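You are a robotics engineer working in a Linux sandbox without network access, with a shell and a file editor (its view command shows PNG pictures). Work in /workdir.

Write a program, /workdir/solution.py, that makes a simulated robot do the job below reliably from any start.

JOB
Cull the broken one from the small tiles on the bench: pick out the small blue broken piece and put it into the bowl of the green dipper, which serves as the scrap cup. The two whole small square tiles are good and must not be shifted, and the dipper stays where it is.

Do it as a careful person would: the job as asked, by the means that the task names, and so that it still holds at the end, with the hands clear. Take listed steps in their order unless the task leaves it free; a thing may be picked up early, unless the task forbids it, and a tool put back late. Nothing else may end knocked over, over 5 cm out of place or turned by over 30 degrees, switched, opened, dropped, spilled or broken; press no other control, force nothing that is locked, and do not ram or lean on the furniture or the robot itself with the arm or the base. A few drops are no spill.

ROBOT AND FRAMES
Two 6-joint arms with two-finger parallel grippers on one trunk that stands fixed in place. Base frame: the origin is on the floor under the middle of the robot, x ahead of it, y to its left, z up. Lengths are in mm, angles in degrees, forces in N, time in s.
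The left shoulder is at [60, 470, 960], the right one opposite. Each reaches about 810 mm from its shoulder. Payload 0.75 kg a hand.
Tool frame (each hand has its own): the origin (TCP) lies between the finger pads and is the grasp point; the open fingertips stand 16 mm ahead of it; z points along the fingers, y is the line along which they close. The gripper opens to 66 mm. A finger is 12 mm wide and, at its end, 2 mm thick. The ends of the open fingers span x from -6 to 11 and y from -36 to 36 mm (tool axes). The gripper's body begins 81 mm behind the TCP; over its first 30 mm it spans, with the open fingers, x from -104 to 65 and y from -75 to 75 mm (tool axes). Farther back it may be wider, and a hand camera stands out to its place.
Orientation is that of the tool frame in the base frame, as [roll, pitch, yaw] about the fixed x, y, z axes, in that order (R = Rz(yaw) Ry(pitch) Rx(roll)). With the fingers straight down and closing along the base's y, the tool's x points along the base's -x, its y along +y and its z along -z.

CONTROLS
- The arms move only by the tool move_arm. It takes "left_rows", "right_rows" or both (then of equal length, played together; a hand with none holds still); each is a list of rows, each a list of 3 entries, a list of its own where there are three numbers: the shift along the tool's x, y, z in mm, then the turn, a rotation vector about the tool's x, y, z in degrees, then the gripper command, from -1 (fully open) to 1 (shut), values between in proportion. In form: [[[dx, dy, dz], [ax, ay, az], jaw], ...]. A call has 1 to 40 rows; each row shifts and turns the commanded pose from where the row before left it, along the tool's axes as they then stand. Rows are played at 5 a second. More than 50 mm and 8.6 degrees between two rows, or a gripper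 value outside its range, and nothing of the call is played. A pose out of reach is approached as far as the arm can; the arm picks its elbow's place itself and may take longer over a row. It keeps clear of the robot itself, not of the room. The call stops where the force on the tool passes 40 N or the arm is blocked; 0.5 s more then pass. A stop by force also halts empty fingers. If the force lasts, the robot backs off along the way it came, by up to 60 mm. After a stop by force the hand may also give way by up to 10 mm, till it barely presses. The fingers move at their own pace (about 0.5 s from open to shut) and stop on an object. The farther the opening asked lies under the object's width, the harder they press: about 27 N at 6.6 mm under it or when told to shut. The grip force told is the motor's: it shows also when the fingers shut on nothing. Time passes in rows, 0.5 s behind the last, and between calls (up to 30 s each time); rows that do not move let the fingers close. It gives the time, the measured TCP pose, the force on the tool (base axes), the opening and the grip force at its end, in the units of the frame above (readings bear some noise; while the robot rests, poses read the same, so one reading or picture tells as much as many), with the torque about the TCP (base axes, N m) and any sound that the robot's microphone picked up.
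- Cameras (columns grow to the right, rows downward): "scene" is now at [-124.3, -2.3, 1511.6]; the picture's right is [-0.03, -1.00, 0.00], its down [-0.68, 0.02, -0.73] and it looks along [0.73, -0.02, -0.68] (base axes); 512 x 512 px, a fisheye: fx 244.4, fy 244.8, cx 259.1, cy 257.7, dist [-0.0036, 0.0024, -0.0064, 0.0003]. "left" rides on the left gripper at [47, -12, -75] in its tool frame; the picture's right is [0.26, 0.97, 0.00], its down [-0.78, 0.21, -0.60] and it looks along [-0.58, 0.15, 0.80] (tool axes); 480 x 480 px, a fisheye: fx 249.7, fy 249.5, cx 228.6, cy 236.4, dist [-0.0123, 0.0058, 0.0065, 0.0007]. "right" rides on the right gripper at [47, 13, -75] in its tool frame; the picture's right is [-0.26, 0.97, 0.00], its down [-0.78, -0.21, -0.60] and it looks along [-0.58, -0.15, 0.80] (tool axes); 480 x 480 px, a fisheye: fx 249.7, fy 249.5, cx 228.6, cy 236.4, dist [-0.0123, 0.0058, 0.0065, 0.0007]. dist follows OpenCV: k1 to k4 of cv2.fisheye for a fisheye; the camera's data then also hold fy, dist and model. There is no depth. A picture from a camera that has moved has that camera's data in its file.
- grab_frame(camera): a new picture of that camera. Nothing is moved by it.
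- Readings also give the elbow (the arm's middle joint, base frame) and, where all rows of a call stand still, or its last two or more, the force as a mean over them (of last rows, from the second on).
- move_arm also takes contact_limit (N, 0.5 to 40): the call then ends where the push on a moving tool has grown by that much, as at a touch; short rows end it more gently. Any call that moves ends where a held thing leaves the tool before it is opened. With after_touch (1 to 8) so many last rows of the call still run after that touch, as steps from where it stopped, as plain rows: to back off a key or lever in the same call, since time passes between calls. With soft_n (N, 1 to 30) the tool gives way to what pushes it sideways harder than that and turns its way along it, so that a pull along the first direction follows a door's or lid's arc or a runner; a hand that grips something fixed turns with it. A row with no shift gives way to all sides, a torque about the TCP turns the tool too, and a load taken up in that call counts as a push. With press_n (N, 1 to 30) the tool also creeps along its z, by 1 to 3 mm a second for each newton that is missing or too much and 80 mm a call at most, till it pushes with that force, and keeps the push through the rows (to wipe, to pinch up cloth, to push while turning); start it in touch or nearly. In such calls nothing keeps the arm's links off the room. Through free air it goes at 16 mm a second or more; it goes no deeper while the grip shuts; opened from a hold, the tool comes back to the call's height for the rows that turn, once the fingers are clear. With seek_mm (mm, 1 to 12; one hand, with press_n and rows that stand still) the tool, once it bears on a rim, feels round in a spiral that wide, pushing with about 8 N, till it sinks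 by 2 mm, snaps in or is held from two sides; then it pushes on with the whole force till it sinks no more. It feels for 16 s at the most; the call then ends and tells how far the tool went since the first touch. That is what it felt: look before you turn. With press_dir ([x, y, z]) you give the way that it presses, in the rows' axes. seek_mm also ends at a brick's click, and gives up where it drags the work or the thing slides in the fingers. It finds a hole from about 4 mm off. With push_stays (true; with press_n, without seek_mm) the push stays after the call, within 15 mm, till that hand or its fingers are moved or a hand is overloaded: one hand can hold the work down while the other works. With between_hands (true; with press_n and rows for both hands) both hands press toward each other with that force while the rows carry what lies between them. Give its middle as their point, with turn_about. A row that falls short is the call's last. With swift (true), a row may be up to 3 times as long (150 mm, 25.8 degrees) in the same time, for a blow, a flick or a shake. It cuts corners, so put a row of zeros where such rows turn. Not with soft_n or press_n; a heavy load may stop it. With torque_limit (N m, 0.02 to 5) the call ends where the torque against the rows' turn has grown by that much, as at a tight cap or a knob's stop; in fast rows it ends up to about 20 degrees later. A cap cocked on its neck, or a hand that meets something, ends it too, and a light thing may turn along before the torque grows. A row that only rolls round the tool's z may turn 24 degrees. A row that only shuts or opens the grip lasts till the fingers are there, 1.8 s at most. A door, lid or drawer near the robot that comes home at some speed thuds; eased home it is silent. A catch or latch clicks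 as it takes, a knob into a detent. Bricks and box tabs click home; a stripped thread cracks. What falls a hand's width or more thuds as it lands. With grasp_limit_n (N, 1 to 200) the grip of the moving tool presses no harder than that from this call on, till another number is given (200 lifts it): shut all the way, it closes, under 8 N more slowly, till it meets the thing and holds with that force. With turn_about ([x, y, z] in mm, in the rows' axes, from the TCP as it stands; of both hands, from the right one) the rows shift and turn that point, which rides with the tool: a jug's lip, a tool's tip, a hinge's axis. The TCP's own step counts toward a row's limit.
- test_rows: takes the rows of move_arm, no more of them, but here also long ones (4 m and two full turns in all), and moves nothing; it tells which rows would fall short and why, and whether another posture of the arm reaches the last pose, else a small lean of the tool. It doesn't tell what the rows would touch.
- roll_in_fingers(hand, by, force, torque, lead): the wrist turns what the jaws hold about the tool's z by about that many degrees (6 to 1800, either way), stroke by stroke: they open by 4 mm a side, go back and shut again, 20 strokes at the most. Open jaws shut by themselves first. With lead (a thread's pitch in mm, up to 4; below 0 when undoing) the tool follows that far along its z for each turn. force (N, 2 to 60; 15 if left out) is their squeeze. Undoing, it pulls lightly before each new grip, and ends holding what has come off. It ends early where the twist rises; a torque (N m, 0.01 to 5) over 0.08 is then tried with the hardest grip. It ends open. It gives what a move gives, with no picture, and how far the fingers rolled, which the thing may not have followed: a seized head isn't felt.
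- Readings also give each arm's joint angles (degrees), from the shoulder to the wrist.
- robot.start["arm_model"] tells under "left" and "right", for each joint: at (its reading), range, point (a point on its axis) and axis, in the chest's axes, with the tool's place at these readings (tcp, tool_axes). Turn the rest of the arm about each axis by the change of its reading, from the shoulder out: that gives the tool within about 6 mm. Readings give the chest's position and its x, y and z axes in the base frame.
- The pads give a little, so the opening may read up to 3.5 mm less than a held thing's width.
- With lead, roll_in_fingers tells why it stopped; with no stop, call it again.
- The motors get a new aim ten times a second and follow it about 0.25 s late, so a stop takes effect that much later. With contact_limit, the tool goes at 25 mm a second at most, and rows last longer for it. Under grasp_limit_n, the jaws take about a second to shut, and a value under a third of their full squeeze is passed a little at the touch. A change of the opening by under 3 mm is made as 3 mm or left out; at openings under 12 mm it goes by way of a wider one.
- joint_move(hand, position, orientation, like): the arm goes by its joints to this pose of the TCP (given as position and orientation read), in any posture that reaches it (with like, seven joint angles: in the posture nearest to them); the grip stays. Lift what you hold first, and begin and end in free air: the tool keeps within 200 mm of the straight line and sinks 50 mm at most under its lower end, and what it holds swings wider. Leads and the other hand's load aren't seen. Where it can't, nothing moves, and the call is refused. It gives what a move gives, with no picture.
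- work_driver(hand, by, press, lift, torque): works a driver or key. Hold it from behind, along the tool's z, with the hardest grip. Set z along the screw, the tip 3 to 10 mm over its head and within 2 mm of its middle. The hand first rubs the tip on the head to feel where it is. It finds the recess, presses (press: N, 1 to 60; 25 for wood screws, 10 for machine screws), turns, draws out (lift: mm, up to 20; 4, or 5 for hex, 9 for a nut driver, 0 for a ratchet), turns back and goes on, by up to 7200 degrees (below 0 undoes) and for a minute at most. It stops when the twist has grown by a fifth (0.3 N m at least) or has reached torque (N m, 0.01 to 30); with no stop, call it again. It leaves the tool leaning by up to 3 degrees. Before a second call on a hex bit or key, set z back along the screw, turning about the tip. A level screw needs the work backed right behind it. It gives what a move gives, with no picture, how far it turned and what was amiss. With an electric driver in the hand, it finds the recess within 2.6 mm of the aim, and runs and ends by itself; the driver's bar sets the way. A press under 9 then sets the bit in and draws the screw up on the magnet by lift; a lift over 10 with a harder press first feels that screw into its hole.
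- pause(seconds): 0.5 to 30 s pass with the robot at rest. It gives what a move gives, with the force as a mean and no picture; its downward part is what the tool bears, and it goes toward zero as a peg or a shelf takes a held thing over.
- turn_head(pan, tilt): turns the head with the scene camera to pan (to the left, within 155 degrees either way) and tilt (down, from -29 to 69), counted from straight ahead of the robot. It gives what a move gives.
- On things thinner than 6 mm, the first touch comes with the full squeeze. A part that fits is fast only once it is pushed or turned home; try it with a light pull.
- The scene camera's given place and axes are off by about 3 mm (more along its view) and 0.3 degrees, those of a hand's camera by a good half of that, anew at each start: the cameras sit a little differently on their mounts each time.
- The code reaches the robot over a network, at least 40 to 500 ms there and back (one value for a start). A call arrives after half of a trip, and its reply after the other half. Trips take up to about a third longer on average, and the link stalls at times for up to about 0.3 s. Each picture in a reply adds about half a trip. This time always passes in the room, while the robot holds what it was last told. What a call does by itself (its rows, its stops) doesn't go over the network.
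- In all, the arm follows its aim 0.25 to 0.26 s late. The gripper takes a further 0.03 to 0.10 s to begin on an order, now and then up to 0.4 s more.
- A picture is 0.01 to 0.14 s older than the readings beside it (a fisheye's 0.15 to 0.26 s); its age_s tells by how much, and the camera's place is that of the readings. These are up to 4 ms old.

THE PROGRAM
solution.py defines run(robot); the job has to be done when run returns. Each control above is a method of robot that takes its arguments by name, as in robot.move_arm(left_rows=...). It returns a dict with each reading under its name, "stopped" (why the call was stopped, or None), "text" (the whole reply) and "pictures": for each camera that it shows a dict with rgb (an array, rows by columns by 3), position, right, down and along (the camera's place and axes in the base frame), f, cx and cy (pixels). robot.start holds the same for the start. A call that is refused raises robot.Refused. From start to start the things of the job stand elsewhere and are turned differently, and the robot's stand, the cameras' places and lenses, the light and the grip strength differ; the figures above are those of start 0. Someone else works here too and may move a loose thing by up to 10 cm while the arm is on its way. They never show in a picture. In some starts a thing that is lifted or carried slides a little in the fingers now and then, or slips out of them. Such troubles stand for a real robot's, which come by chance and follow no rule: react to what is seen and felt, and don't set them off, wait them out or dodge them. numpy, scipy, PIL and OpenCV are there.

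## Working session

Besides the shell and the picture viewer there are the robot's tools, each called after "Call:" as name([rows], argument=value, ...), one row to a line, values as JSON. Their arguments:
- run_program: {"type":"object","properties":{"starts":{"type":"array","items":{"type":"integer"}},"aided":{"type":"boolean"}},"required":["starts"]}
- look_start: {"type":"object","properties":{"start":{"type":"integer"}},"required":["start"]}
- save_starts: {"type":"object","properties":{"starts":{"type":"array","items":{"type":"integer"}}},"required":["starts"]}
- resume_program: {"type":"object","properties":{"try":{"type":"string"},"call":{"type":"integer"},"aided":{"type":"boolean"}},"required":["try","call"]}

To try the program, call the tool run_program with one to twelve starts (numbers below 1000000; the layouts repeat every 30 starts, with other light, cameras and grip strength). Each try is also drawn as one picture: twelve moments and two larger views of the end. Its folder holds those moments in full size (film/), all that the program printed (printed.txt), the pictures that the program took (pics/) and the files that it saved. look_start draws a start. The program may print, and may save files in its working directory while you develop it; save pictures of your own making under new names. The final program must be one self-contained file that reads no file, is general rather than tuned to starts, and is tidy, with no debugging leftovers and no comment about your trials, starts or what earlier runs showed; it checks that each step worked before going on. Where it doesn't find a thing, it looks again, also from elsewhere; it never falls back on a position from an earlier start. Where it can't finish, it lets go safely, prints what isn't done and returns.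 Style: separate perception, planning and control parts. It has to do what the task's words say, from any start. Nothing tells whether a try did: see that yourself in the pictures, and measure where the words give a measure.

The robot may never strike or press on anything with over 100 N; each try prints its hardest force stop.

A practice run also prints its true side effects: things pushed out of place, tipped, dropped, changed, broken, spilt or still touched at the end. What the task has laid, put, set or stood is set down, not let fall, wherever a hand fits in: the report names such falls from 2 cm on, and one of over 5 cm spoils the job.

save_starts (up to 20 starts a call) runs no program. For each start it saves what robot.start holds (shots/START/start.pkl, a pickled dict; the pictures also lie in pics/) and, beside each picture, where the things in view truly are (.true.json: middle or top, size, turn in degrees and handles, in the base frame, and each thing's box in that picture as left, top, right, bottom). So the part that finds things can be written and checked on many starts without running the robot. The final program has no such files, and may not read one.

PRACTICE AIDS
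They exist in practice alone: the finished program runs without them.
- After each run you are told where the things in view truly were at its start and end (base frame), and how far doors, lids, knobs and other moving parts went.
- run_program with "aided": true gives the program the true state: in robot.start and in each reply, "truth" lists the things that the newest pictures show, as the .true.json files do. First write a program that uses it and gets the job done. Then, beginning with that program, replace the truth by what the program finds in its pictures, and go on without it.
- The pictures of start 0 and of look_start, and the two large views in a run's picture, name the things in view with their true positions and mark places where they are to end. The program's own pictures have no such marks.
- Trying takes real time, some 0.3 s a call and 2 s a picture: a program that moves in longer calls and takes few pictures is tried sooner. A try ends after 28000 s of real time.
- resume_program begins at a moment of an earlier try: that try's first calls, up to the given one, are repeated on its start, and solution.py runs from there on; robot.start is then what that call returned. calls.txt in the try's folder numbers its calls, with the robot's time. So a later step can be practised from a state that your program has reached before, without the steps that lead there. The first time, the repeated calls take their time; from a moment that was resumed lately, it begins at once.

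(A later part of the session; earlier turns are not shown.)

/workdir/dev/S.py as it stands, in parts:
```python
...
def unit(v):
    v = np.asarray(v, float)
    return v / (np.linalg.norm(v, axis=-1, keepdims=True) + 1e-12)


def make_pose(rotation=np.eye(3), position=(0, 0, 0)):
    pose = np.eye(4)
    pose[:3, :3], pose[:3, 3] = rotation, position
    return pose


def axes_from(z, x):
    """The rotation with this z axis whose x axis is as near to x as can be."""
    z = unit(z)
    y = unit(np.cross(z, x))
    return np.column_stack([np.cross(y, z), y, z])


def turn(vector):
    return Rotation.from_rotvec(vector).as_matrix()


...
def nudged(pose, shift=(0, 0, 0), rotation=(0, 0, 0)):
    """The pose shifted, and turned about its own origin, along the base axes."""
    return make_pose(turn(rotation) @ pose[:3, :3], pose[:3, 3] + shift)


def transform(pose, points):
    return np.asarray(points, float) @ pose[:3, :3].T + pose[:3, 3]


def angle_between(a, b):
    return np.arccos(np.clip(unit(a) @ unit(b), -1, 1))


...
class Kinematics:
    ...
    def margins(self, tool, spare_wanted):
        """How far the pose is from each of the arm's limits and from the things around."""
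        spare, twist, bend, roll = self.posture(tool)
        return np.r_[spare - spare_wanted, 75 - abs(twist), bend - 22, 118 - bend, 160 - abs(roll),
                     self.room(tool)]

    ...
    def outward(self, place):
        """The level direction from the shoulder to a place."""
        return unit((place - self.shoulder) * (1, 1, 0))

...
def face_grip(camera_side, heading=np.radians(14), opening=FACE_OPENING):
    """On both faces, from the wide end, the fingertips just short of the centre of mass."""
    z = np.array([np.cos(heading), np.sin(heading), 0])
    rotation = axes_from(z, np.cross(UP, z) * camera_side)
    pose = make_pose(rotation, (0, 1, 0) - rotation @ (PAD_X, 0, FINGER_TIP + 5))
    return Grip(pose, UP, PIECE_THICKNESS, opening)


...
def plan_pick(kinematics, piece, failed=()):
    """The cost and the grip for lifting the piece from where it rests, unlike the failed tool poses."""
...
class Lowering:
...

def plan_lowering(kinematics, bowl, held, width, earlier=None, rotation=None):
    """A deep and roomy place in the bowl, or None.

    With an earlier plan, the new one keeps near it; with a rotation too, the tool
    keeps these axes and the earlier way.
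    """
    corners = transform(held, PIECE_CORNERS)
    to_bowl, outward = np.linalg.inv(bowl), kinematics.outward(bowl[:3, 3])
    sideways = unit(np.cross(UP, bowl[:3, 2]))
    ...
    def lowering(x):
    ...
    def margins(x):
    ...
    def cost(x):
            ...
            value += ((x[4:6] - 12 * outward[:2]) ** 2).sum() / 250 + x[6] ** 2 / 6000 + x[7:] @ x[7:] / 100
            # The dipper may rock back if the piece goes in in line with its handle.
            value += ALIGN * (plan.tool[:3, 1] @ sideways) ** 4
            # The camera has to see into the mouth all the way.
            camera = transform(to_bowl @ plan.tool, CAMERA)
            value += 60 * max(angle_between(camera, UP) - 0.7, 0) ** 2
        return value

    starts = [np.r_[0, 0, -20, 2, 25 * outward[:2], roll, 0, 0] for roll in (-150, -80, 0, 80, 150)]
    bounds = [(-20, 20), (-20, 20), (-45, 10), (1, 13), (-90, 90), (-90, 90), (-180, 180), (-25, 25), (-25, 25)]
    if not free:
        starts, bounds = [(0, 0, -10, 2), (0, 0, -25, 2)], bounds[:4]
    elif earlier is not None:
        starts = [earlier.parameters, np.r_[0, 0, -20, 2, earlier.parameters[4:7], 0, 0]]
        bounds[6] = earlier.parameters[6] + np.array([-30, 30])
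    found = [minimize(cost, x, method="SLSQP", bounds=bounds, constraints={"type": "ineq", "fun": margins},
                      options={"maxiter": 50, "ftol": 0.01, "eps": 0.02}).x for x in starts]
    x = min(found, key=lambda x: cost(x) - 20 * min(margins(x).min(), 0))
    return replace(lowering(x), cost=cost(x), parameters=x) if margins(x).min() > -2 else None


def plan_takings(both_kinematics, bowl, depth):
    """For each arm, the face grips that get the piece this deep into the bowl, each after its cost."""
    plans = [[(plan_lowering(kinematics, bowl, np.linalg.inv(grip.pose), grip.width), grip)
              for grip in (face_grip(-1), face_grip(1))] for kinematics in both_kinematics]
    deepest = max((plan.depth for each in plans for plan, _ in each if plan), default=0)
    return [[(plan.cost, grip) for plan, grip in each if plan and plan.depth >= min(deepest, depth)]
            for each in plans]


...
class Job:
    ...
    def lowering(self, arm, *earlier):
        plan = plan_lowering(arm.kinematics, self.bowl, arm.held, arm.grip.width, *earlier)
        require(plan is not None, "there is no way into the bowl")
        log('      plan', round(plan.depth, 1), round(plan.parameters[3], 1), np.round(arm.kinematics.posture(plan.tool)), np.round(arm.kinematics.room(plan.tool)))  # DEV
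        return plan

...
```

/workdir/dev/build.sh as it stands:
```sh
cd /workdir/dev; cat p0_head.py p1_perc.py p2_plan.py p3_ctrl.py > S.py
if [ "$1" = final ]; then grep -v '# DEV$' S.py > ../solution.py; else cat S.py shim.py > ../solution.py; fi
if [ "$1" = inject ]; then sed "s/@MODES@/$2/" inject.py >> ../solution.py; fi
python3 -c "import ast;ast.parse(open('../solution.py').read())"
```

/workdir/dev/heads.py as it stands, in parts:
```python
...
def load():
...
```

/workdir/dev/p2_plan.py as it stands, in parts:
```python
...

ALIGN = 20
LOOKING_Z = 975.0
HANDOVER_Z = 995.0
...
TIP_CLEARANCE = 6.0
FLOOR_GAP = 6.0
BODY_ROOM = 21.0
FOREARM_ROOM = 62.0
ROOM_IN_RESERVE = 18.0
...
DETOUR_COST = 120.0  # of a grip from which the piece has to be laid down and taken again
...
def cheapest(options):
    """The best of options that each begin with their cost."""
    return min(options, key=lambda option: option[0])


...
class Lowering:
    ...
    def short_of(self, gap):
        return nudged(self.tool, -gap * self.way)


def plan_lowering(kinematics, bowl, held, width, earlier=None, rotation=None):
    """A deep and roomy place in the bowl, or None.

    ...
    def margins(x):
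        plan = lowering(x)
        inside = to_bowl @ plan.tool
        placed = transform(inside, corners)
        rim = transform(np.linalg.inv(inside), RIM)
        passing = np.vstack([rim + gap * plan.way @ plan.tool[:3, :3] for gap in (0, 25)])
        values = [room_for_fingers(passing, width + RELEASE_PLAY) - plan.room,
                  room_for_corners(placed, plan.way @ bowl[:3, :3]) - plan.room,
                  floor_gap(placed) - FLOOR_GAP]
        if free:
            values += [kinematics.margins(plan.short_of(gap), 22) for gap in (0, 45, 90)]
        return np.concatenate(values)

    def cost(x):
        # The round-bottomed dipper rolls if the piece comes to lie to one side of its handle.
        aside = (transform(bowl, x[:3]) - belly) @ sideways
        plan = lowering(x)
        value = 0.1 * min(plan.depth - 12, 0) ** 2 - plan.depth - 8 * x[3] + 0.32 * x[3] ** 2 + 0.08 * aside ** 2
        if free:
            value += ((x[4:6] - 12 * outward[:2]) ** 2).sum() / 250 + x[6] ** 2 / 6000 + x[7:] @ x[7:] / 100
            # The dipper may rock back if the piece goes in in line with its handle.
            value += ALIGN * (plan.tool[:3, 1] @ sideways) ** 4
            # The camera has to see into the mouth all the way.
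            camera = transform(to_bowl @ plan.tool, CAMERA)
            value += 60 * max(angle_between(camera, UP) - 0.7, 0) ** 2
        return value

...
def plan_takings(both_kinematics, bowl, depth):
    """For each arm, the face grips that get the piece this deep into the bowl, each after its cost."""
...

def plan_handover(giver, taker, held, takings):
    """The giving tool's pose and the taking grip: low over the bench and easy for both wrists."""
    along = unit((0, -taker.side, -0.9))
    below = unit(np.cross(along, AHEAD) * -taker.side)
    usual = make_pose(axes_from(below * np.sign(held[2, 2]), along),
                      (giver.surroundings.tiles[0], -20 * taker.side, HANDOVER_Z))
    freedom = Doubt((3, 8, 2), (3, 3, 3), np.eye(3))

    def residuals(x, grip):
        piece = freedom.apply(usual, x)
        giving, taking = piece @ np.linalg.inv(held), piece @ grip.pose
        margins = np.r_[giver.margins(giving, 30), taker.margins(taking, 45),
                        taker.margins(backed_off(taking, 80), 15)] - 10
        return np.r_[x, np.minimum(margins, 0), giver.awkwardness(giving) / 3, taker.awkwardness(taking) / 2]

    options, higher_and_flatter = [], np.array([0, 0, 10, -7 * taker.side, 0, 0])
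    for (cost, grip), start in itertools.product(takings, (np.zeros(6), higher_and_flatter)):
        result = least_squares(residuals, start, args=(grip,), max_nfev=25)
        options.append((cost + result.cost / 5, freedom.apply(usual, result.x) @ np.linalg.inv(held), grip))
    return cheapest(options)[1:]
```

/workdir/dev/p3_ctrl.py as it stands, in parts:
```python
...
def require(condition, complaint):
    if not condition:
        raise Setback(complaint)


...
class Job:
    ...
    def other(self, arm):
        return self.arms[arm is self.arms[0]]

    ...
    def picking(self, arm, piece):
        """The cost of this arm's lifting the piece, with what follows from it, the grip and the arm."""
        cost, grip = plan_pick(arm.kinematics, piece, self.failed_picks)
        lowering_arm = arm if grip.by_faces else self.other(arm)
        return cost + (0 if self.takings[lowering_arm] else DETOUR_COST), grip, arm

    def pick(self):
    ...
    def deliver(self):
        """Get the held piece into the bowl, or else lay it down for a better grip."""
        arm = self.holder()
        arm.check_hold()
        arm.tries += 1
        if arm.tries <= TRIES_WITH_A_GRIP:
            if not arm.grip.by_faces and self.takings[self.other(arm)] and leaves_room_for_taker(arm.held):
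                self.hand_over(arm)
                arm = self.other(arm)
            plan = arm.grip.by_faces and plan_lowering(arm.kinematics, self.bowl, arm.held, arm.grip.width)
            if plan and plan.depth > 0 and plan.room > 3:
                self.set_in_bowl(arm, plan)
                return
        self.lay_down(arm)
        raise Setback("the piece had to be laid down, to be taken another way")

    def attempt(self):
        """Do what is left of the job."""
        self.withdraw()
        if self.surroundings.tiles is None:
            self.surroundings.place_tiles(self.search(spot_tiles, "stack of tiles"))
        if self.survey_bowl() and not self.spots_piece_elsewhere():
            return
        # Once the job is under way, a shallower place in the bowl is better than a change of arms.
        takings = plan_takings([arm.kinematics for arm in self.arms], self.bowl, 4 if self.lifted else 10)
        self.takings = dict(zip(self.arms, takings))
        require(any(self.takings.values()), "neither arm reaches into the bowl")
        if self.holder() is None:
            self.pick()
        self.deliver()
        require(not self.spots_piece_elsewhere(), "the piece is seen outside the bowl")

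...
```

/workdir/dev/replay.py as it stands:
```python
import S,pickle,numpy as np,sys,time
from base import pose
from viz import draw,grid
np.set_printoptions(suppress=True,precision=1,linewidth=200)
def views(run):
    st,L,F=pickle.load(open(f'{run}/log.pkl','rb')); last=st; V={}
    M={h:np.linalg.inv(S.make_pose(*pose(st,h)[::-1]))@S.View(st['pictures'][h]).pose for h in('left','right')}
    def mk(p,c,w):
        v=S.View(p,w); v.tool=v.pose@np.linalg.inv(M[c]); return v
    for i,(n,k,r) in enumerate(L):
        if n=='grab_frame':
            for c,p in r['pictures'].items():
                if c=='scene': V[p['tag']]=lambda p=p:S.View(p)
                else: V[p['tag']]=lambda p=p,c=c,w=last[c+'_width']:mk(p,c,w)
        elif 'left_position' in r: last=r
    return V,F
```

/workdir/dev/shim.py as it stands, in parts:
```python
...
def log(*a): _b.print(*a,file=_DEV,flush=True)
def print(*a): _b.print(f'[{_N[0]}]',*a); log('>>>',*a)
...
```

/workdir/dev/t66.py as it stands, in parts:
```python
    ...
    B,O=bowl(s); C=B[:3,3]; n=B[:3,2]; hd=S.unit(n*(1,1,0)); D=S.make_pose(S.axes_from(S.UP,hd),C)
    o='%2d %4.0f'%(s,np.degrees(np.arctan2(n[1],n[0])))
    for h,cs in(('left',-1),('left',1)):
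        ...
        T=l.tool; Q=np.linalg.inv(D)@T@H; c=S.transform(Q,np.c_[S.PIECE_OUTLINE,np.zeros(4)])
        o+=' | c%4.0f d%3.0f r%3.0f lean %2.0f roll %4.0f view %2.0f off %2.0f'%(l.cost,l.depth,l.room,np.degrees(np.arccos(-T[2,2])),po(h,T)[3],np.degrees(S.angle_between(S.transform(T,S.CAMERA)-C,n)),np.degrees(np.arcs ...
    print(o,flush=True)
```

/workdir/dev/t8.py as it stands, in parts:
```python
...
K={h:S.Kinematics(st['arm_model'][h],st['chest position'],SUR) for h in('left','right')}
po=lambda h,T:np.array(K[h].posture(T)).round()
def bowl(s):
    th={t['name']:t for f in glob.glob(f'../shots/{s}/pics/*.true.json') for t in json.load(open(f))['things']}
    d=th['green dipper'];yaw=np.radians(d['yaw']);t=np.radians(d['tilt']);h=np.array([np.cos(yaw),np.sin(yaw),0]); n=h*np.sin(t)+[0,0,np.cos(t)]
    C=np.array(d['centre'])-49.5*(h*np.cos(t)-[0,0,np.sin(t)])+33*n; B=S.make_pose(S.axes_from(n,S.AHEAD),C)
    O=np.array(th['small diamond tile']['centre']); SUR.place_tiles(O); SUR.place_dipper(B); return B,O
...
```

```bash
cd /workdir/dev; cat > t67.py <<'E'
import S,numpy as np,sys,itertools
from t8 import *
src=open('S.py').read()
a=src.index('def plan_lowering'); b=src.index('def plan_takings')
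f=src[a:b].replace('def plan_lowering','def all_lowerings').replace("starts = [np.r_[0, 0, -20, 2, 25 * outward[:2], roll, 0, 0] for roll in (-150, -80, 0, 80, 150)]","starts = [np.r_[0, 0, -20, 2, lean, roll, 0, 0] for lean in (25*outward[:2],40*sideways[:2]*(sideways@outward)) for roll in range(-160,161,40)]")
f=f[:f.index('    x = min(found')]+"    return [(x0,replace(lowering(x), cost=cost(x), parameters=x)) for x0,x in zip(starts,found) if margins(x).min() > -2]\n"
exec(f,S.__dict__)
for s in map(int,sys.argv[1:]):
    B,O=bowl(s); C=B[:3,3]; n=B[:3,2]; hd=S.unit(n*(1,1,0)); D=S.make_pose(S.axes_from(S.UP,hd),C)
    print('%2d %4.0f'%(s,np.degrees(np.arctan2(n[1],n[0]))))
    for h,cs in(('left',-1),('left',1)):
        H=np.linalg.inv(S.face_grip(cs).pose)
        for x0,l in sorted(S.all_lowerings(K[h],B,H,18),key=lambda a:a[1].cost)[:9]:
          T=l.tool; Q=np.linalg.inv(D)@T@H; c=S.transform(Q,np.c_[S.PIECE_OUTLINE,np.zeros(4)])
          print('  ',cs,x0[4:7],'c%4.0f d%3.0f r%3.0f lean %2.0f roll %4.0f view %2.0f off %2.0f'%(l.cost,l.depth,l.room,np.degrees(np.arccos(-T[2,2])),po(h,T)[3],np.degrees(S.angle_between(S.transform(T,S.CAMERA)-C,n)),np.degrees(np.arcsin(abs(Q[0,2]))))+' sh %3.0f %3.0f %3.0f bl %3.0f %3.0f %3.0f'%(*c[1],*c[2]),l.parameters[4:],po(h,T),flush=True)
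E
(python3 t67.py 0 14 > /tmp/a.txt) & python3 t67.py 22 27 > /tmp/b.txt; wait; cat /tmp/a.txt /tmp/b.txt
```

```text
 0  -95
   -1 [ 19. -16. 160.] c -43 d 10 r  7 lean 26 roll  117 view 33 off 66 sh   4  38 -27 bl  21  -8 -34 [ 27. -11. 127.   3.   5.] [ 22.  11.  65. 117.]
   -1 [ 19. -16.  40.] c -42 d 17 r  7 lean 28 roll  -18 view 66 off 63 sh  -5  -5 -54 bl  16  27 -23 [ 32.  -6. -12.   6.  -3.] [ 22.  17.  65. -18.]
   -1 [ 33.  -3. -80.] c -42 d 16 r  7 lean 29 roll  -18 view 66 off 63 sh  -6  -5 -53 bl  15  27 -22 [ 32.  -6. -12.   7.  -3.] [ 22.  18.  65. -18.]
   -1 [33. -3. 40.] c -42 d 17 r  7 lean 28 roll  -13 view 66 off 60 sh  -7  -4 -54 bl  16  27 -23 [31. -7. -8.  6. -3.] [ 22.  16.  65. -13.]
   -1 [33. -3.  0.] c -42 d 17 r  7 lean 28 roll  -11 view 66 off 58 sh  -8  -3 -54 bl  17  27 -23 [31. -7. -6.  6. -3.] [ 22.  16.  65. -11.]
   -1 [ 19. -16. 120.] c -42 d  9 r  6 lean 27 roll  121 view 28 off 72 sh   5  37 -25 bl  17 -10 -34 [ 29.  -8. 132.   0.   5.] [ 22.  14.  66. 121.]
   -1 [ 33.  -3. 160.] c -41 d 11 r  6 lean 26 roll  146 view 15 off 80 sh  11  34 -26 bl   2 -13 -37 [ 29.  -5. 160.  -3.   3.] [ 22.  17.  68. 146.]
   -1 [ 19. -16.   0.] c -41 d 15 r  8 lean 28 roll   -7 view 66 off 53 sh -12  -1 -52 bl  16  27 -22 [31. -7. -1.  6. -1.] [23. 16. 65. -7.]
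   -1 [ 33.  -3. -40.] c -41 d 15 r  7 lean 30 roll  -30 view 64 off 74 sh   1  -8 -53 bl  14  26 -20 [ 34.  -4. -24.   8.  -5.] [ 22.  20.  66. -30.]
   1 [ 33.  -3. 160.] c -50 d 17 r  7 lean 28 roll  152 view 10 off 72 sh  -1  -6 -55 bl  13  28 -23 [ 32.  -3. 167.  -6.   4.] [ 22.  20.  67. 152.]
   1 [ 19. -16. 160.] c -50 d 17 r  7 lean 28 roll  152 view  9 off 72 sh  -2  -6 -55 bl  13  28 -23 [ 32.  -3. 167.  -6.   4.] [ 22.  20.  67. 152.]
   1 [ 33.  -3. 120.] c -47 d 15 r  7 lean 30 roll  139 view 12 off 82 sh   5  -8 -54 bl  12  27 -20 [ 35.  -2. 155.  -8.   6.] [ 22.  23.  67. 139.]
   1 [ 19. -16. 120.] c -46 d 15 r  7 lean 30 roll  135 view 13 off 86 sh   8  -9 -53 bl  12  27 -19 [ 35.  -2. 151.  -9.   7.] [ 22.  23.  67. 135.]
   1 [  33.   -3. -160.] c -43 d 17 r  7 lean 23 roll -160 view  9 off 34 sh -13   3 -53 bl  23  21 -26 [  22.  -14. -166.   -5.    0.] [  23.    4.   65. -160.]
   1 [  19.  -16. -160.] c -43 d 16 r  7 lean 23 roll -160 view 10 off 34 sh -13   2 -52 bl  23  21 -25 [  22.  -14. -166.   -6.    1.] [  23.    3.   65. -160.]
   1 [ 19. -16. -80.] c -42 d  8 r  7 lean 26 roll  -65 view 48 off 61 sh   2  38 -27 bl  22  -7 -31 [ 26. -13. -65.  -2.  -4.] [ 22.   8.  64. -65.]
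   1 [ 33.  -3. -80.] c -42 d  8 r  7 lean 26 roll  -65 view 48 off 61 sh   2  38 -27 bl  22  -7 -31 [ 26. -13. -65.  -2.  -4.] [ 22.   8.  64. -65.]
   1 [  19.  -16. -120.] c -41 d  8 r  7 lean 27 roll  -70 view 49 off 59 sh  -0  37 -26 bl  22  -6 -32 [ 29. -11. -69.  -0.  -3.] [ 22.  12.  65. -70.]
14  -45
   -1 [  18.  -18. -120.] c -46 d  7 r  8 lean 16 roll  -95 view 36 off 72 sh  19 -24 -33 bl  10  24 -26 [  11.  -14. -102.    4.   -6.] [ 22.  -3.  75. -95.]
   -1 [  0.   0. 120.] c -45 d  8 r  7 lean 16 roll  104 view 34 off 68 sh  22  23 -34 bl   7 -23 -27 [ 13. -11. 110.   4.   7.] [ 22.   1.  75. 104.]
   -1 [ 0.  0. 80.] c -45 d  9 r  7 lean 15 roll   80 view 45 off 72 sh   9  22 -38 bl  14 -25 -25 [ 12. -11.  85.   3.   6.] [22.  1. 75. 80.]
   -1 [  0.   0. -80.] c -45 d  9 r  7 lean 16 roll  -78 view 45 off 72 sh   9 -22 -38 bl  14  25 -25 [ 11. -13. -83.   3.  -6.] [ 22.  -2.  75. -78.]
   -1 [  0.   0. -40.] c -45 d  8 r  7 lean 16 roll  -78 view 45 off 72 sh   9 -23 -37 bl  14  25 -25 [ 11. -13. -83.   3.  -6.] [ 22.  -2.  75. -78.]
   -1 [   0.    0. -120.] c -45 d  8 r  7 lean 16 roll -108 view 34 off 66 sh  23 -21 -35 bl   5  24 -27 [  12.  -11. -113.    3.   -8.] [  22.    1.   75. -108.]
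   -1 [ 18. -18. -80.] c -44 d  8 r  7 lean 15 roll  -82 view 45 off 73 sh  10 -22 -37 bl  13  26 -25 [ 12. -12. -86.   3.  -6.] [ 22.  -0.  75. -82.]
   -1 [ 18. -18.  80.] c -44 d  8 r  7 lean 15 roll   85 view 44 off 74 sh  10  21 -37 bl  11 -26 -24 [ 10. -13.  89.   4.   6.] [22. -2. 75. 85.]
   -1 [ 0.  0. 40.] c -43 d  9 r  6 lean 17 roll   69 view 46 off 66 sh   7  24 -37 bl  18 -22 -27 [16. -8. 75.  3.  6.] [22.  7. 75. 69.]
   1 [  18.  -18. -120.] c -45 d  9 r  7 lean 15 roll -100 view 41 off 72 sh   9  22 -38 bl  14 -25 -25 [  12.  -11. -104.   -3.   -6.] [  22.    0.   75. -100.]
   1 [   0.    0. -120.] c -45 d 10 r  7 lean 16 roll -107 view 39 off 67 sh   7  24 -39 bl  17 -23 -26 [  13.  -10. -111.   -4.   -7.] [  22.    3.   75. -107.]
   1 [  0.   0. -80.] c -45 d  8 r  7 lean 15 roll  -94 view 41 off 74 sh  11  20 -38 bl  11 -27 -24 [ 10. -13. -99.  -3.  -6.] [ 22.  -2.  75. -94.]
   1 [ 18. -18.  40.] c -45 d  7 r  8 lean 16 roll   76 view 48 off 69 sh  22 -21 -34 bl   8  25 -26 [ 13. -12.  80.  -4.   6.] [22.  1. 75. 76.]
   1 [ 18. -18. -80.] c -45 d  7 r  8 lean 16 roll  -76 view 48 off 69 sh  21  22 -34 bl   7 -24 -26 [ 12. -13. -80.  -5.  -6.] [ 22.  -1.  75. -76.]
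   1 [ 18. -18. 120.] c -45 d 10 r  7 lean 16 roll  108 view 40 off 68 sh   7 -24 -39 bl  17  23 -27 [  9. -14. 112.  -4.   7.] [ 22.  -4.  75. 108.]
   1 [ 18. -18. -40.] c -45 d  8 r  8 lean 16 roll  -74 view 48 off 68 sh  22  21 -35 bl   7 -25 -26 [ 11. -13. -78.  -4.  -6.] [ 22.  -1.  75. -74.]
   1 [  0.   0. 120.] c -45 d 10 r  7 lean 16 roll  111 view 38 off 66 sh   6 -24 -39 bl  18  21 -26 [  9. -14. 115.  -5.   8.] [ 22.  -3.  75. 111.]
   1 [ 0.  0. 80.] c -44 d  7 r  8 lean 16 roll   89 view 41 off 75 sh  12 -19 -38 bl   9  28 -23 [15. -8. 95. -3.  6.] [22.  5. 76. 89.]
22  -44
   -1 [ 18. -17. -80.] c -51 d 11 r  8 lean 12 roll  -81 view 43 off 75 sh   8 -23 -40 bl  12  24 -28 [  9.  -9. -85.   2.  -9.] [ 22.  -0.  78. -81.]
   -1 [ 0.  0. 80.] c -51 d 11 r  8 lean 13 roll   79 view 43 off 74 sh   7  24 -40 bl  13 -24 -28 [10. -8. 84.  3.  9.] [22.  1. 78. 79.]
   -1 [  0.   0. 120.] c -51 d 11 r  8 lean 12 roll   85 view 43 off 77 sh   9  22 -41 bl  11 -25 -27 [  8. -10.  89.   2.   9.] [22. -1. 78. 85.]
   -1 [ 18. -17.  80.] c -51 d 11 r  8 lean 12 roll   80 view 43 off 75 sh   8  23 -40 bl  12 -24 -28 [10. -9. 85.  2.  9.] [22.  1. 78. 80.]
   -1 [  0.   0. -40.] c -51 d 11 r  7 lean 13 roll  -75 view 43 off 72 sh   6 -24 -40 bl  14  23 -29 [  8. -11. -81.   2.  -9.] [ 22.  -3.  78. -75.]
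   -1 [   0.    0. -120.] c -51 d 10 r  8 lean 13 roll  -86 view 43 off 77 sh   9 -21 -41 bl  10  26 -27 [ 11.  -7. -90.   2.  -9.] [ 22.   2.  78. -86.]
   -1 [  0.   0. -80.] c -51 d 11 r  7 lean 13 roll  -77 view 43 off 73 sh   7 -24 -40 bl  14  23 -29 [  8. -11. -82.   2.  -9.] [ 22.  -3.  78. -77.]
   -1 [ 18. -17.  40.] c -50 d 11 r  7 lean 13 roll   74 view 43 off 71 sh   6  25 -40 bl  15 -22 -29 [12. -7. 79.  2.  9.] [22.  4. 78. 74.]
   -1 [ 18. -17. -40.] c -50 d 11 r  7 lean 14 roll  -70 view 44 off 69 sh   5 -25 -40 bl  16  22 -29 [  6. -13. -76.   3.  -9.] [ 23.  -6.  77. -70.]
   1 [ 0.  0. 80.] c -51 d 11 r  8 lean 13 roll   94 view 38 off 77 sh   9 -21 -41 bl  10  26 -27 [11. -7. 99. -3.  9.] [22.  3. 78. 94.]
   1 [ 18. -17. 120.] c -50 d 11 r  8 lean 13 roll  104 view 39 off 72 sh   6 -25 -40 bl  14  23 -29 [  7. -11. 108.  -2.   9.] [ 23.  -3.  78. 104.]
   1 [   0.    0. -120.] c -50 d 11 r  8 lean 13 roll -106 view 39 off 71 sh   5  25 -40 bl  15 -22 -29 [  12.   -6. -110.   -3.   -9.] [  23.    4.   78. -106.]
   1 [  18.  -17. -120.] c -50 d 11 r  8 lean 13 roll -106 view 39 off 71 sh   6  25 -40 bl  15 -22 -29 [  12.   -7. -110.   -3.   -9.] [  23.    4.   78. -106.]
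   1 [  0.   0. -80.] c -50 d 10 r  8 lean 13 roll  -89 view 39 off 78 sh  10  20 -41 bl   9 -27 -26 [  6. -12. -95.  -2.  -9.] [ 22.  -4.  79. -89.]
   1 [  0.   0. 120.] c -49 d 11 r  7 lean 14 roll  109 view 39 off 69 sh   5 -25 -40 bl  16  21 -29 [  6. -13. 113.  -3.   9.] [ 24.  -6.  77. 109.]
   1 [ 18. -17.  80.] c -46 d  8 r  8 lean 16 roll   88 view 48 off 74 sh  18 -26 -33 bl  11  22 -28 [  8. -16.  89.  -3.   7.] [29. -6. 73. 88.]
   1 [ 18. -17.  40.] c -45 d  7 r  8 lean 16 roll   83 view 48 off 72 sh  19 -24 -33 bl   9  23 -27 [ 10. -14.  86.  -3.   7.] [31. -3. 73. 83.]
   1 [ 0.  0. 40.] c -45 d  8 r  8 lean 16 roll   82 view 48 off 72 sh  20 -24 -34 bl   9  24 -27 [ 10. -14.  85.  -3.   7.] [31. -3. 72. 82.]
27  -79
   -1 [  17.  -18. -120.] c -39 d  6 r  7 lean 24 roll  -78 view 46 off 62 sh  27 -13 -37 bl   6  29 -19 [ 21. -17. -80.   6.  -4.] [ 22.   3.  66. -78.]
   -1 [  21.    4. -120.] c -39 d  7 r  7 lean 25 roll  -88 view 45 off 57 sh  28 -11 -38 bl   3  27 -20 [ 24. -14. -89.   8.  -4.] [ 22.   8.  66. -88.]
   -1 [ 17. -18. -80.] c -39 d  7 r  7 lean 25 roll  -88 view 45 off 57 sh  28 -10 -37 bl   2  28 -19 [ 24. -14. -90.   5.  -6.] [ 22.   8.  66. -88.]
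   -1 [ 21.   4. 120.] c -38 d  6 r  7 lean 24 roll  104 view 46 off 62 sh  10  34 -30 bl  21 -13 -25 [ 19. -18. 110.   4.   4.] [ 22.   1.  66. 104.]
   -1 [ 17. -18.  80.] c -38 d  6 r  7 lean 24 roll  104 view 46 off 63 sh  10  34 -30 bl  21 -13 -25 [ 19. -18. 110.   4.   4.] [ 22.   1.  66. 104.]
   -1 [21.  4. 80.] c -37 d  7 r  6 lean 26 roll   89 view 44 off 57 sh   3  36 -28 bl  23  -9 -27 [ 26. -12.  98.  -1.   1.] [22. 12. 66. 89.]
   -1 [ 21.   4. 160.] c -33 d 13 r  5 lean 28 roll  156 view 14 off 47 sh  22  30 -28 bl -11  -4 -38 [ 32.  -4. 171.  -3.   4.] [ 23.  21.  69. 156.]
   -1 [ 17. -18. 160.] c -31 d 12 r  4 lean 28 roll  140 view 17 off 62 sh  20  30 -26 bl  -2 -12 -38 [ 32.  -4. 154.  -4.   5.] [ 22.  21.  69. 140.]
   -1 [ 17. -18.  40.] c -31 d  7 r  5 lean 26 roll   76 view 48 off 47 sh  -3  30 -30 bl  25 -10 -26 [ 28. -10.  85.  -1.   1.] [22. 14. 67. 76.]
   1 [ 21.   4. 160.] c -42 d 19 r  5 lean 27 roll  153 view 12 off 50 sh  -4  -3 -56 bl  23  23 -25 [ 30.  -7. 168.  -5.   5.] [ 22.  18.  68. 153.]
   1 [ 17. -18. 160.] c -41 d 17 r  5 lean 29 roll  146 view 13 off 56 sh  -2  -5 -55 bl  22  23 -23 [ 33.  -5. 161.  -7.   6.] [ 22.  22.  68. 146.]
   1 [ 17. -18.  80.] c -39 d  6 r  7 lean 24 roll   96 view 45 off 60 sh  27 -11 -37 bl   4  29 -19 [ 23. -15. 103.  -8.   4.] [22.  7. 66. 96.]
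   1 [ 21.   4. -80.] c -39 d  6 r  7 lean 24 roll  -81 view 46 off 60 sh   7  35 -30 bl  22 -11 -26 [ 22. -17. -84.  -2.  -3.] [ 22.   5.  66. -81.]
   1 [ 17. -18. -80.] c -38 d  6 r  7 lean 24 roll  -81 view 46 off 60 sh   7  35 -30 bl  22 -12 -26 [ 21. -17. -83.  -2.  -3.] [ 22.   4.  66. -81.]
   1 [ 17. -18. 120.] c -38 d 15 r  5 lean 31 roll  137 view 16 off 63 sh   0  -7 -53 bl  20  23 -19 [ 36.  -3. 153.  -8.   6.] [ 22.  26.  69. 137.]
   1 [21.  4. 80.] c -36 d  7 r  6 lean 26 roll   81 view 46 off 51 sh  30  -7 -38 bl  -1  27 -19 [ 28. -11.  90.  -7.   5.] [22. 14. 66. 81.]
   1 [ 21.   4. 120.] c -35 d 14 r  5 lean 32 roll  134 view 17 off 65 sh   2  -9 -53 bl  20  22 -18 [ 37.  -2. 151.  -8.   6.] [ 22.  26.  69. 134.]
   1 [  17.  -18. -120.] c -33 d  6 r  6 lean 24 roll  -93 view 44 off 53 sh   1  29 -30 bl  23 -15 -25 [ 22. -14. -94.   2.  -1.] [ 22.   7.  67. -93.]
```

```bash
cd /workdir/dev; python3 - <<'E'
s=open('p2_plan.py').read()
s=s.replace("ALIGN = 20\n","")
s=s.replace("FLOOR_GAP = 6.0\n","FLOOR_GAP = 6.0\nLEAST_DEPTH = 3.0  # of the piece's centre under the bowl's mouth when it is let go\n")
old=s[s.index("        # The round-bottomed dipper rolls"):s.index("            # The camera has to see into the mouth")]
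s=s.replace(old,"""        plan = lowering(x)
        value = 0.1 * min(plan.depth - 12, 0) ** 2 - plan.depth + 0.32 * plan.room ** 2 - 8 * plan.room
        # The round-bottomed dipper rolls if the piece comes to lie to one side of its handle,
        # and may rock back if the piece stands in line with the handle.
        value += 0.08 * ((transform(bowl, x[:3]) - belly) @ sideways) ** 2
        if free:
            value += 20 * (plan.tool[:3, 1] @ sideways) ** 4
            value += ((x[4:6] - 12 * outward[:2]) ** 2).sum() / 250 + x[6] ** 2 / 6000 + x[7:] @ x[7:] / 100
""")
old=s[s.index("def plan_takings"):s.index("def plan_handover")]
s=s.replace(old,'''def plan_takings(kinematics, bowl):
    """The face grips with which the arm gets the piece deep enough into the bowl, each after its cost."""
    plans = [(plan_lowering(kinematics, bowl, np.linalg.inv(grip.pose), grip.width), grip)
             for grip in (face_grip(-1), face_grip(1))]
    return [(plan.cost, grip) for plan, grip in plans if plan and plan.depth > LEAST_DEPTH]


''')
open('p2_plan.py','w').write(s)
s=open('p3_ctrl.py').read()
old=s[s.index("        # Once the job is under way"):s.index('        require(any(self.takings.values())')]
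s=s.replace(old,"        self.takings = {arm: plan_takings(arm.kinematics, self.bowl) for arm in self.arms}\n")
s=s.replace("""        lowering_arm = arm if grip.by_faces else self.other(arm)
        return cost + (0 if self.takings[lowering_arm] else DETOUR_COST), grip, arm
""","""        takings = self.takings[arm if grip.by_faces else self.other(arm)]
        return cost + (cheapest(takings)[0] if takings else DETOUR_COST), grip, arm
""")
open('p3_ctrl.py','w').write(s)
E
sh build.sh; grep -n "picker = \|takings" p3_ctrl.py; cat t60.py
```

```text
241:        self.takings = {}  # for each arm, the face grips with which it reaches into the bowl
320:        takings = self.takings[arm if grip.by_faces else self.other(arm)]
321:        return cost + (cheapest(takings)[0] if takings else DETOUR_COST), grip, arm
352:        picker = next((each for each in self.arms if self.takings.get(self.other(each))), arm)
362:        giving, grip = plan_handover(giver.kinematics, taker.kinematics, giver.held, self.takings[taker])
418:            if not arm.grip.by_faces and self.takings[self.other(arm)] and leaves_room_for_taker(arm.held):
435:        self.takings = {arm: plan_takings(arm.kinematics, self.bowl) for arm in self.arms}
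436:        require(any(self.takings.values()), "neither arm reaches into the bowl")
# pick plans for the fallen pieces
from replay import *
import glob,re
S.log=lambda *a:None
np.set_printoptions(precision=0)
for run in sorted(sum([glob.glob('../runs/'+g) for g in sys.argv[1:]],[])):
    st,L,F=pickle.load(open(f'{run}/log.pkl','rb'))
    SUR=S.Surroundings(); K={h:S.Kinematics(st['arm_model'][h],st['chest position'],SUR) for h in('left','right')}
    SUR.place_tiles(np.array([float(x) for x in re.search(r'spot_tiles \[(.*?)\]',open(run+'/dev.txt').read()).group(1).split()]))
    k=0
    for name,tag,g0,a,T,q in F:
        if name=='find_bowl' and q>0 and a[0]==25: SUR.place_dipper(T)
        if name!='find_resting_piece': continue
        k+=1
        if k!=2: continue
        print(run[8:],tag,T[:3,3]-SUR.tiles*(1,1,0),'yaw %.0f'%np.degrees(np.arctan2(T[1,0],T[0,0])),'face %.1f'%T[2,2])
        for h in K:
            c,g=S.plan_pick(K[h],T); tool=S.levelled(T)@g.pose
            f=S.transform(tool,S.finger_points(g.opening))
            print('    ',h,'c%4.0f'%c,'w',g.width,g.opening,'z',np.degrees(np.arcsin(tool[:2,2])),'post',np.array(K[h].posture(tool)),'room',np.array(K[h].room(tool)),'fing %.0f'%SUR.clearance(f,1).min())
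```

```bash
cd /workdir/dev; cat > t68.py <<'E'
import S,numpy as np,sys
from t8 import *
for s in map(int,sys.argv[1:]):
    B,O=bowl(s)
    P=S.make_pose(S.turn(S.UP*np.radians(float(__import__('os').environ['YAW'])))@np.diag([1,1,1.]),O*(1,1,0)+(0,0,891))
    tk={h:S.plan_takings(K[h],B) for h in K}
    o='%2d %s'%(s,O[:2])
    for h,g in(('right','left'),('left','right')):
        c,grip=S.plan_pick(K[h],P); o+=' | %s picks %.0f w%.0f takings %s'%(h,c,grip.width,[round(x) for x,_ in tk[g]])
    print(o,flush=True)
E
python3 - <<'E'
import pickle,numpy as np
np.set_printoptions(precision=2,suppress=True)
st,L,F=pickle.load(open('/workdir/runs/024_start357/log.pkl','rb'))
print([f[4] for f in F if f[0]=='find_resting_piece'][0])
E
```

```text
[[   0.07    0.99    0.08  497.13]
 [  -1.      0.07   -0.01 -178.9 ]
 [  -0.02   -0.08    1.    885.81]
 [   0.      0.      0.      1.  ]]
```

```bash
cd /workdir/dev; export YAW=-86; (python3 t68.py 0 1 2 3 4 5 6 7 8 9 10 11 12 13 14 > /tmp/a.txt) & python3 t68.py 15 16 17 18 19 20 21 22 23 24 25 26 27 28 29 > /tmp/b.txt; wait; cat /tmp/a.txt /tmp/b.txt
```

```text
 0 [ 500. -130.] | right picks 48 w44 takings [-41, -47] | left picks 487 w44 takings [-42, -47]
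 1 [ 500. -130.] | right picks 48 w44 takings [-70, -67] | left picks 487 w44 takings [-38, -38]
 2 [ 550. -130.] | right picks 53 w44 takings [-70, -71] | left picks 693 w44 takings []
 3 [ 550. -130.] | right picks 53 w44 takings [-55, -57] | left picks 781 w44 takings [7]
 4 [ 450. -130.] | right picks 48 w44 takings [-75, -75] | left picks 311 w44 takings [-30, -29]
 5 [ 500. -130.] | right picks 48 w44 takings [-72, -73] | left picks 582 w44 takings [-65, -64]
 6 [ 450. -130.] | right picks 48 w44 takings [-67, -66] | left picks 293 w44 takings [-55, -56]
 7 [ 450. -180.] | right picks 49 w44 takings [-67, -64] | left picks 527 w44 takings [-71, -71]
 8 [ 450. -180.] | right picks 49 w44 takings [-59, -59] | left picks 513 w44 takings [-61, -60]
 9 [ 500. -130.] | right picks 48 w44 takings [-74, -74] | left picks 487 w44 takings [-6]
10 [ 500. -130.] | right picks 48 w44 takings [-58, -57] | left picks 487 w44 takings [-40, -46]
11 [ 450. -180.] | right picks 49 w44 takings [-71, -71] | left picks 594 w44 takings [-48, -54]
12 [ 500. -130.] | right picks 48 w44 takings [-74, -75] | left picks 514 w44 takings [-21, -35]
13 [ 500. -180.] | right picks 49 w44 takings [-63, -62] | left picks 709 w44 takings [-62, -62]
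14 [ 500. -180.] | right picks 49 w44 takings [-46, -45] | left picks 709 w44 takings [-53, -55]
15 [ 500. -180.] | right picks 49 w44 takings [-72, -72] | left picks 736 w44 takings [-43, -42]
16 [ 500. -130.] | right picks 48 w44 takings [-59, -60] | left picks 487 w44 takings [-20]
17 [ 500. -130.] | right picks 48 w44 takings [-74, -75] | left picks 487 w44 takings [13, -13]
18 [ 500. -130.] | right picks 48 w44 takings [-73, -74] | left picks 590 w44 takings [-41, -48]
19 [ 450. -130.] | right picks 48 w44 takings [-71, -70] | left picks 278 w44 takings [-47, -50]
20 [ 500. -130.] | right picks 48 w44 takings [-58, -58] | left picks 487 w44 takings [-60, -59]
21 [ 450. -180.] | right picks 49 w44 takings [-73, -74] | left picks 631 w44 takings [-63, -63]
22 [ 500. -130.] | right picks 48 w44 takings [-51, -50] | left picks 487 w44 takings [-48, -51]
23 [ 550. -130.] | right picks 53 w44 takings [-56, -58] | left picks 685 w44 takings [27]
24 [ 500. -130.] | right picks 48 w44 takings [-69, -68] | left picks 544 w44 takings [0]
25 [ 550. -130.] | right picks 53 w44 takings [-65, -64] | left picks 814 w44 takings [-60, -59]
26 [ 500. -130.] | right picks 48 w44 takings [-73, -71] | left picks 487 w44 takings [-28, -35]
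27 [ 500. -180.] | right picks 49 w44 takings [-39, -42] | left picks 709 w44 takings [-67, -66]
28 [ 550. -130.] | right picks 53 w44 takings [-55, -57] | left picks 693 w44 takings [-33, -32]
29 [ 450. -130.] | right picks 48 w44 takings [-75, -75] | left picks 293 w44 takings [-16]
```

```bash
cd /workdir/dev; python3 - <<'E'
s=open('p2_plan.py').read()
s=s.replace("LEAST_DEPTH = 3.0  # of the piece's centre under the bowl's mouth when it is let go\n","LEAST_DEPTH = 1.0  # of the piece's centre under the bowl's mouth when it is let go\nLEAST_ROOM = 3.0  # at the bowl's rim\n")
s=s.replace("""        return nudged(self.tool, -gap * self.way)
""","""        return nudged(self.tool, -gap * self.way)

    def will_do(self, reserve=0.0):
        return min(self.depth - LEAST_DEPTH, self.room - LEAST_ROOM) > reserve
""")
s=s.replace("if plan and plan.depth > LEAST_DEPTH]","if plan and plan.will_do(reserve=1)]")
open('p2_plan.py','w').write(s)
s=open('p3_ctrl.py').read()
s=s.replace("if plan and plan.depth > 0 and plan.room > 3:","if plan and plan.will_do():")
open('p3_ctrl.py','w').write(s)
E
sh build.sh
```

```text
(no output)
```

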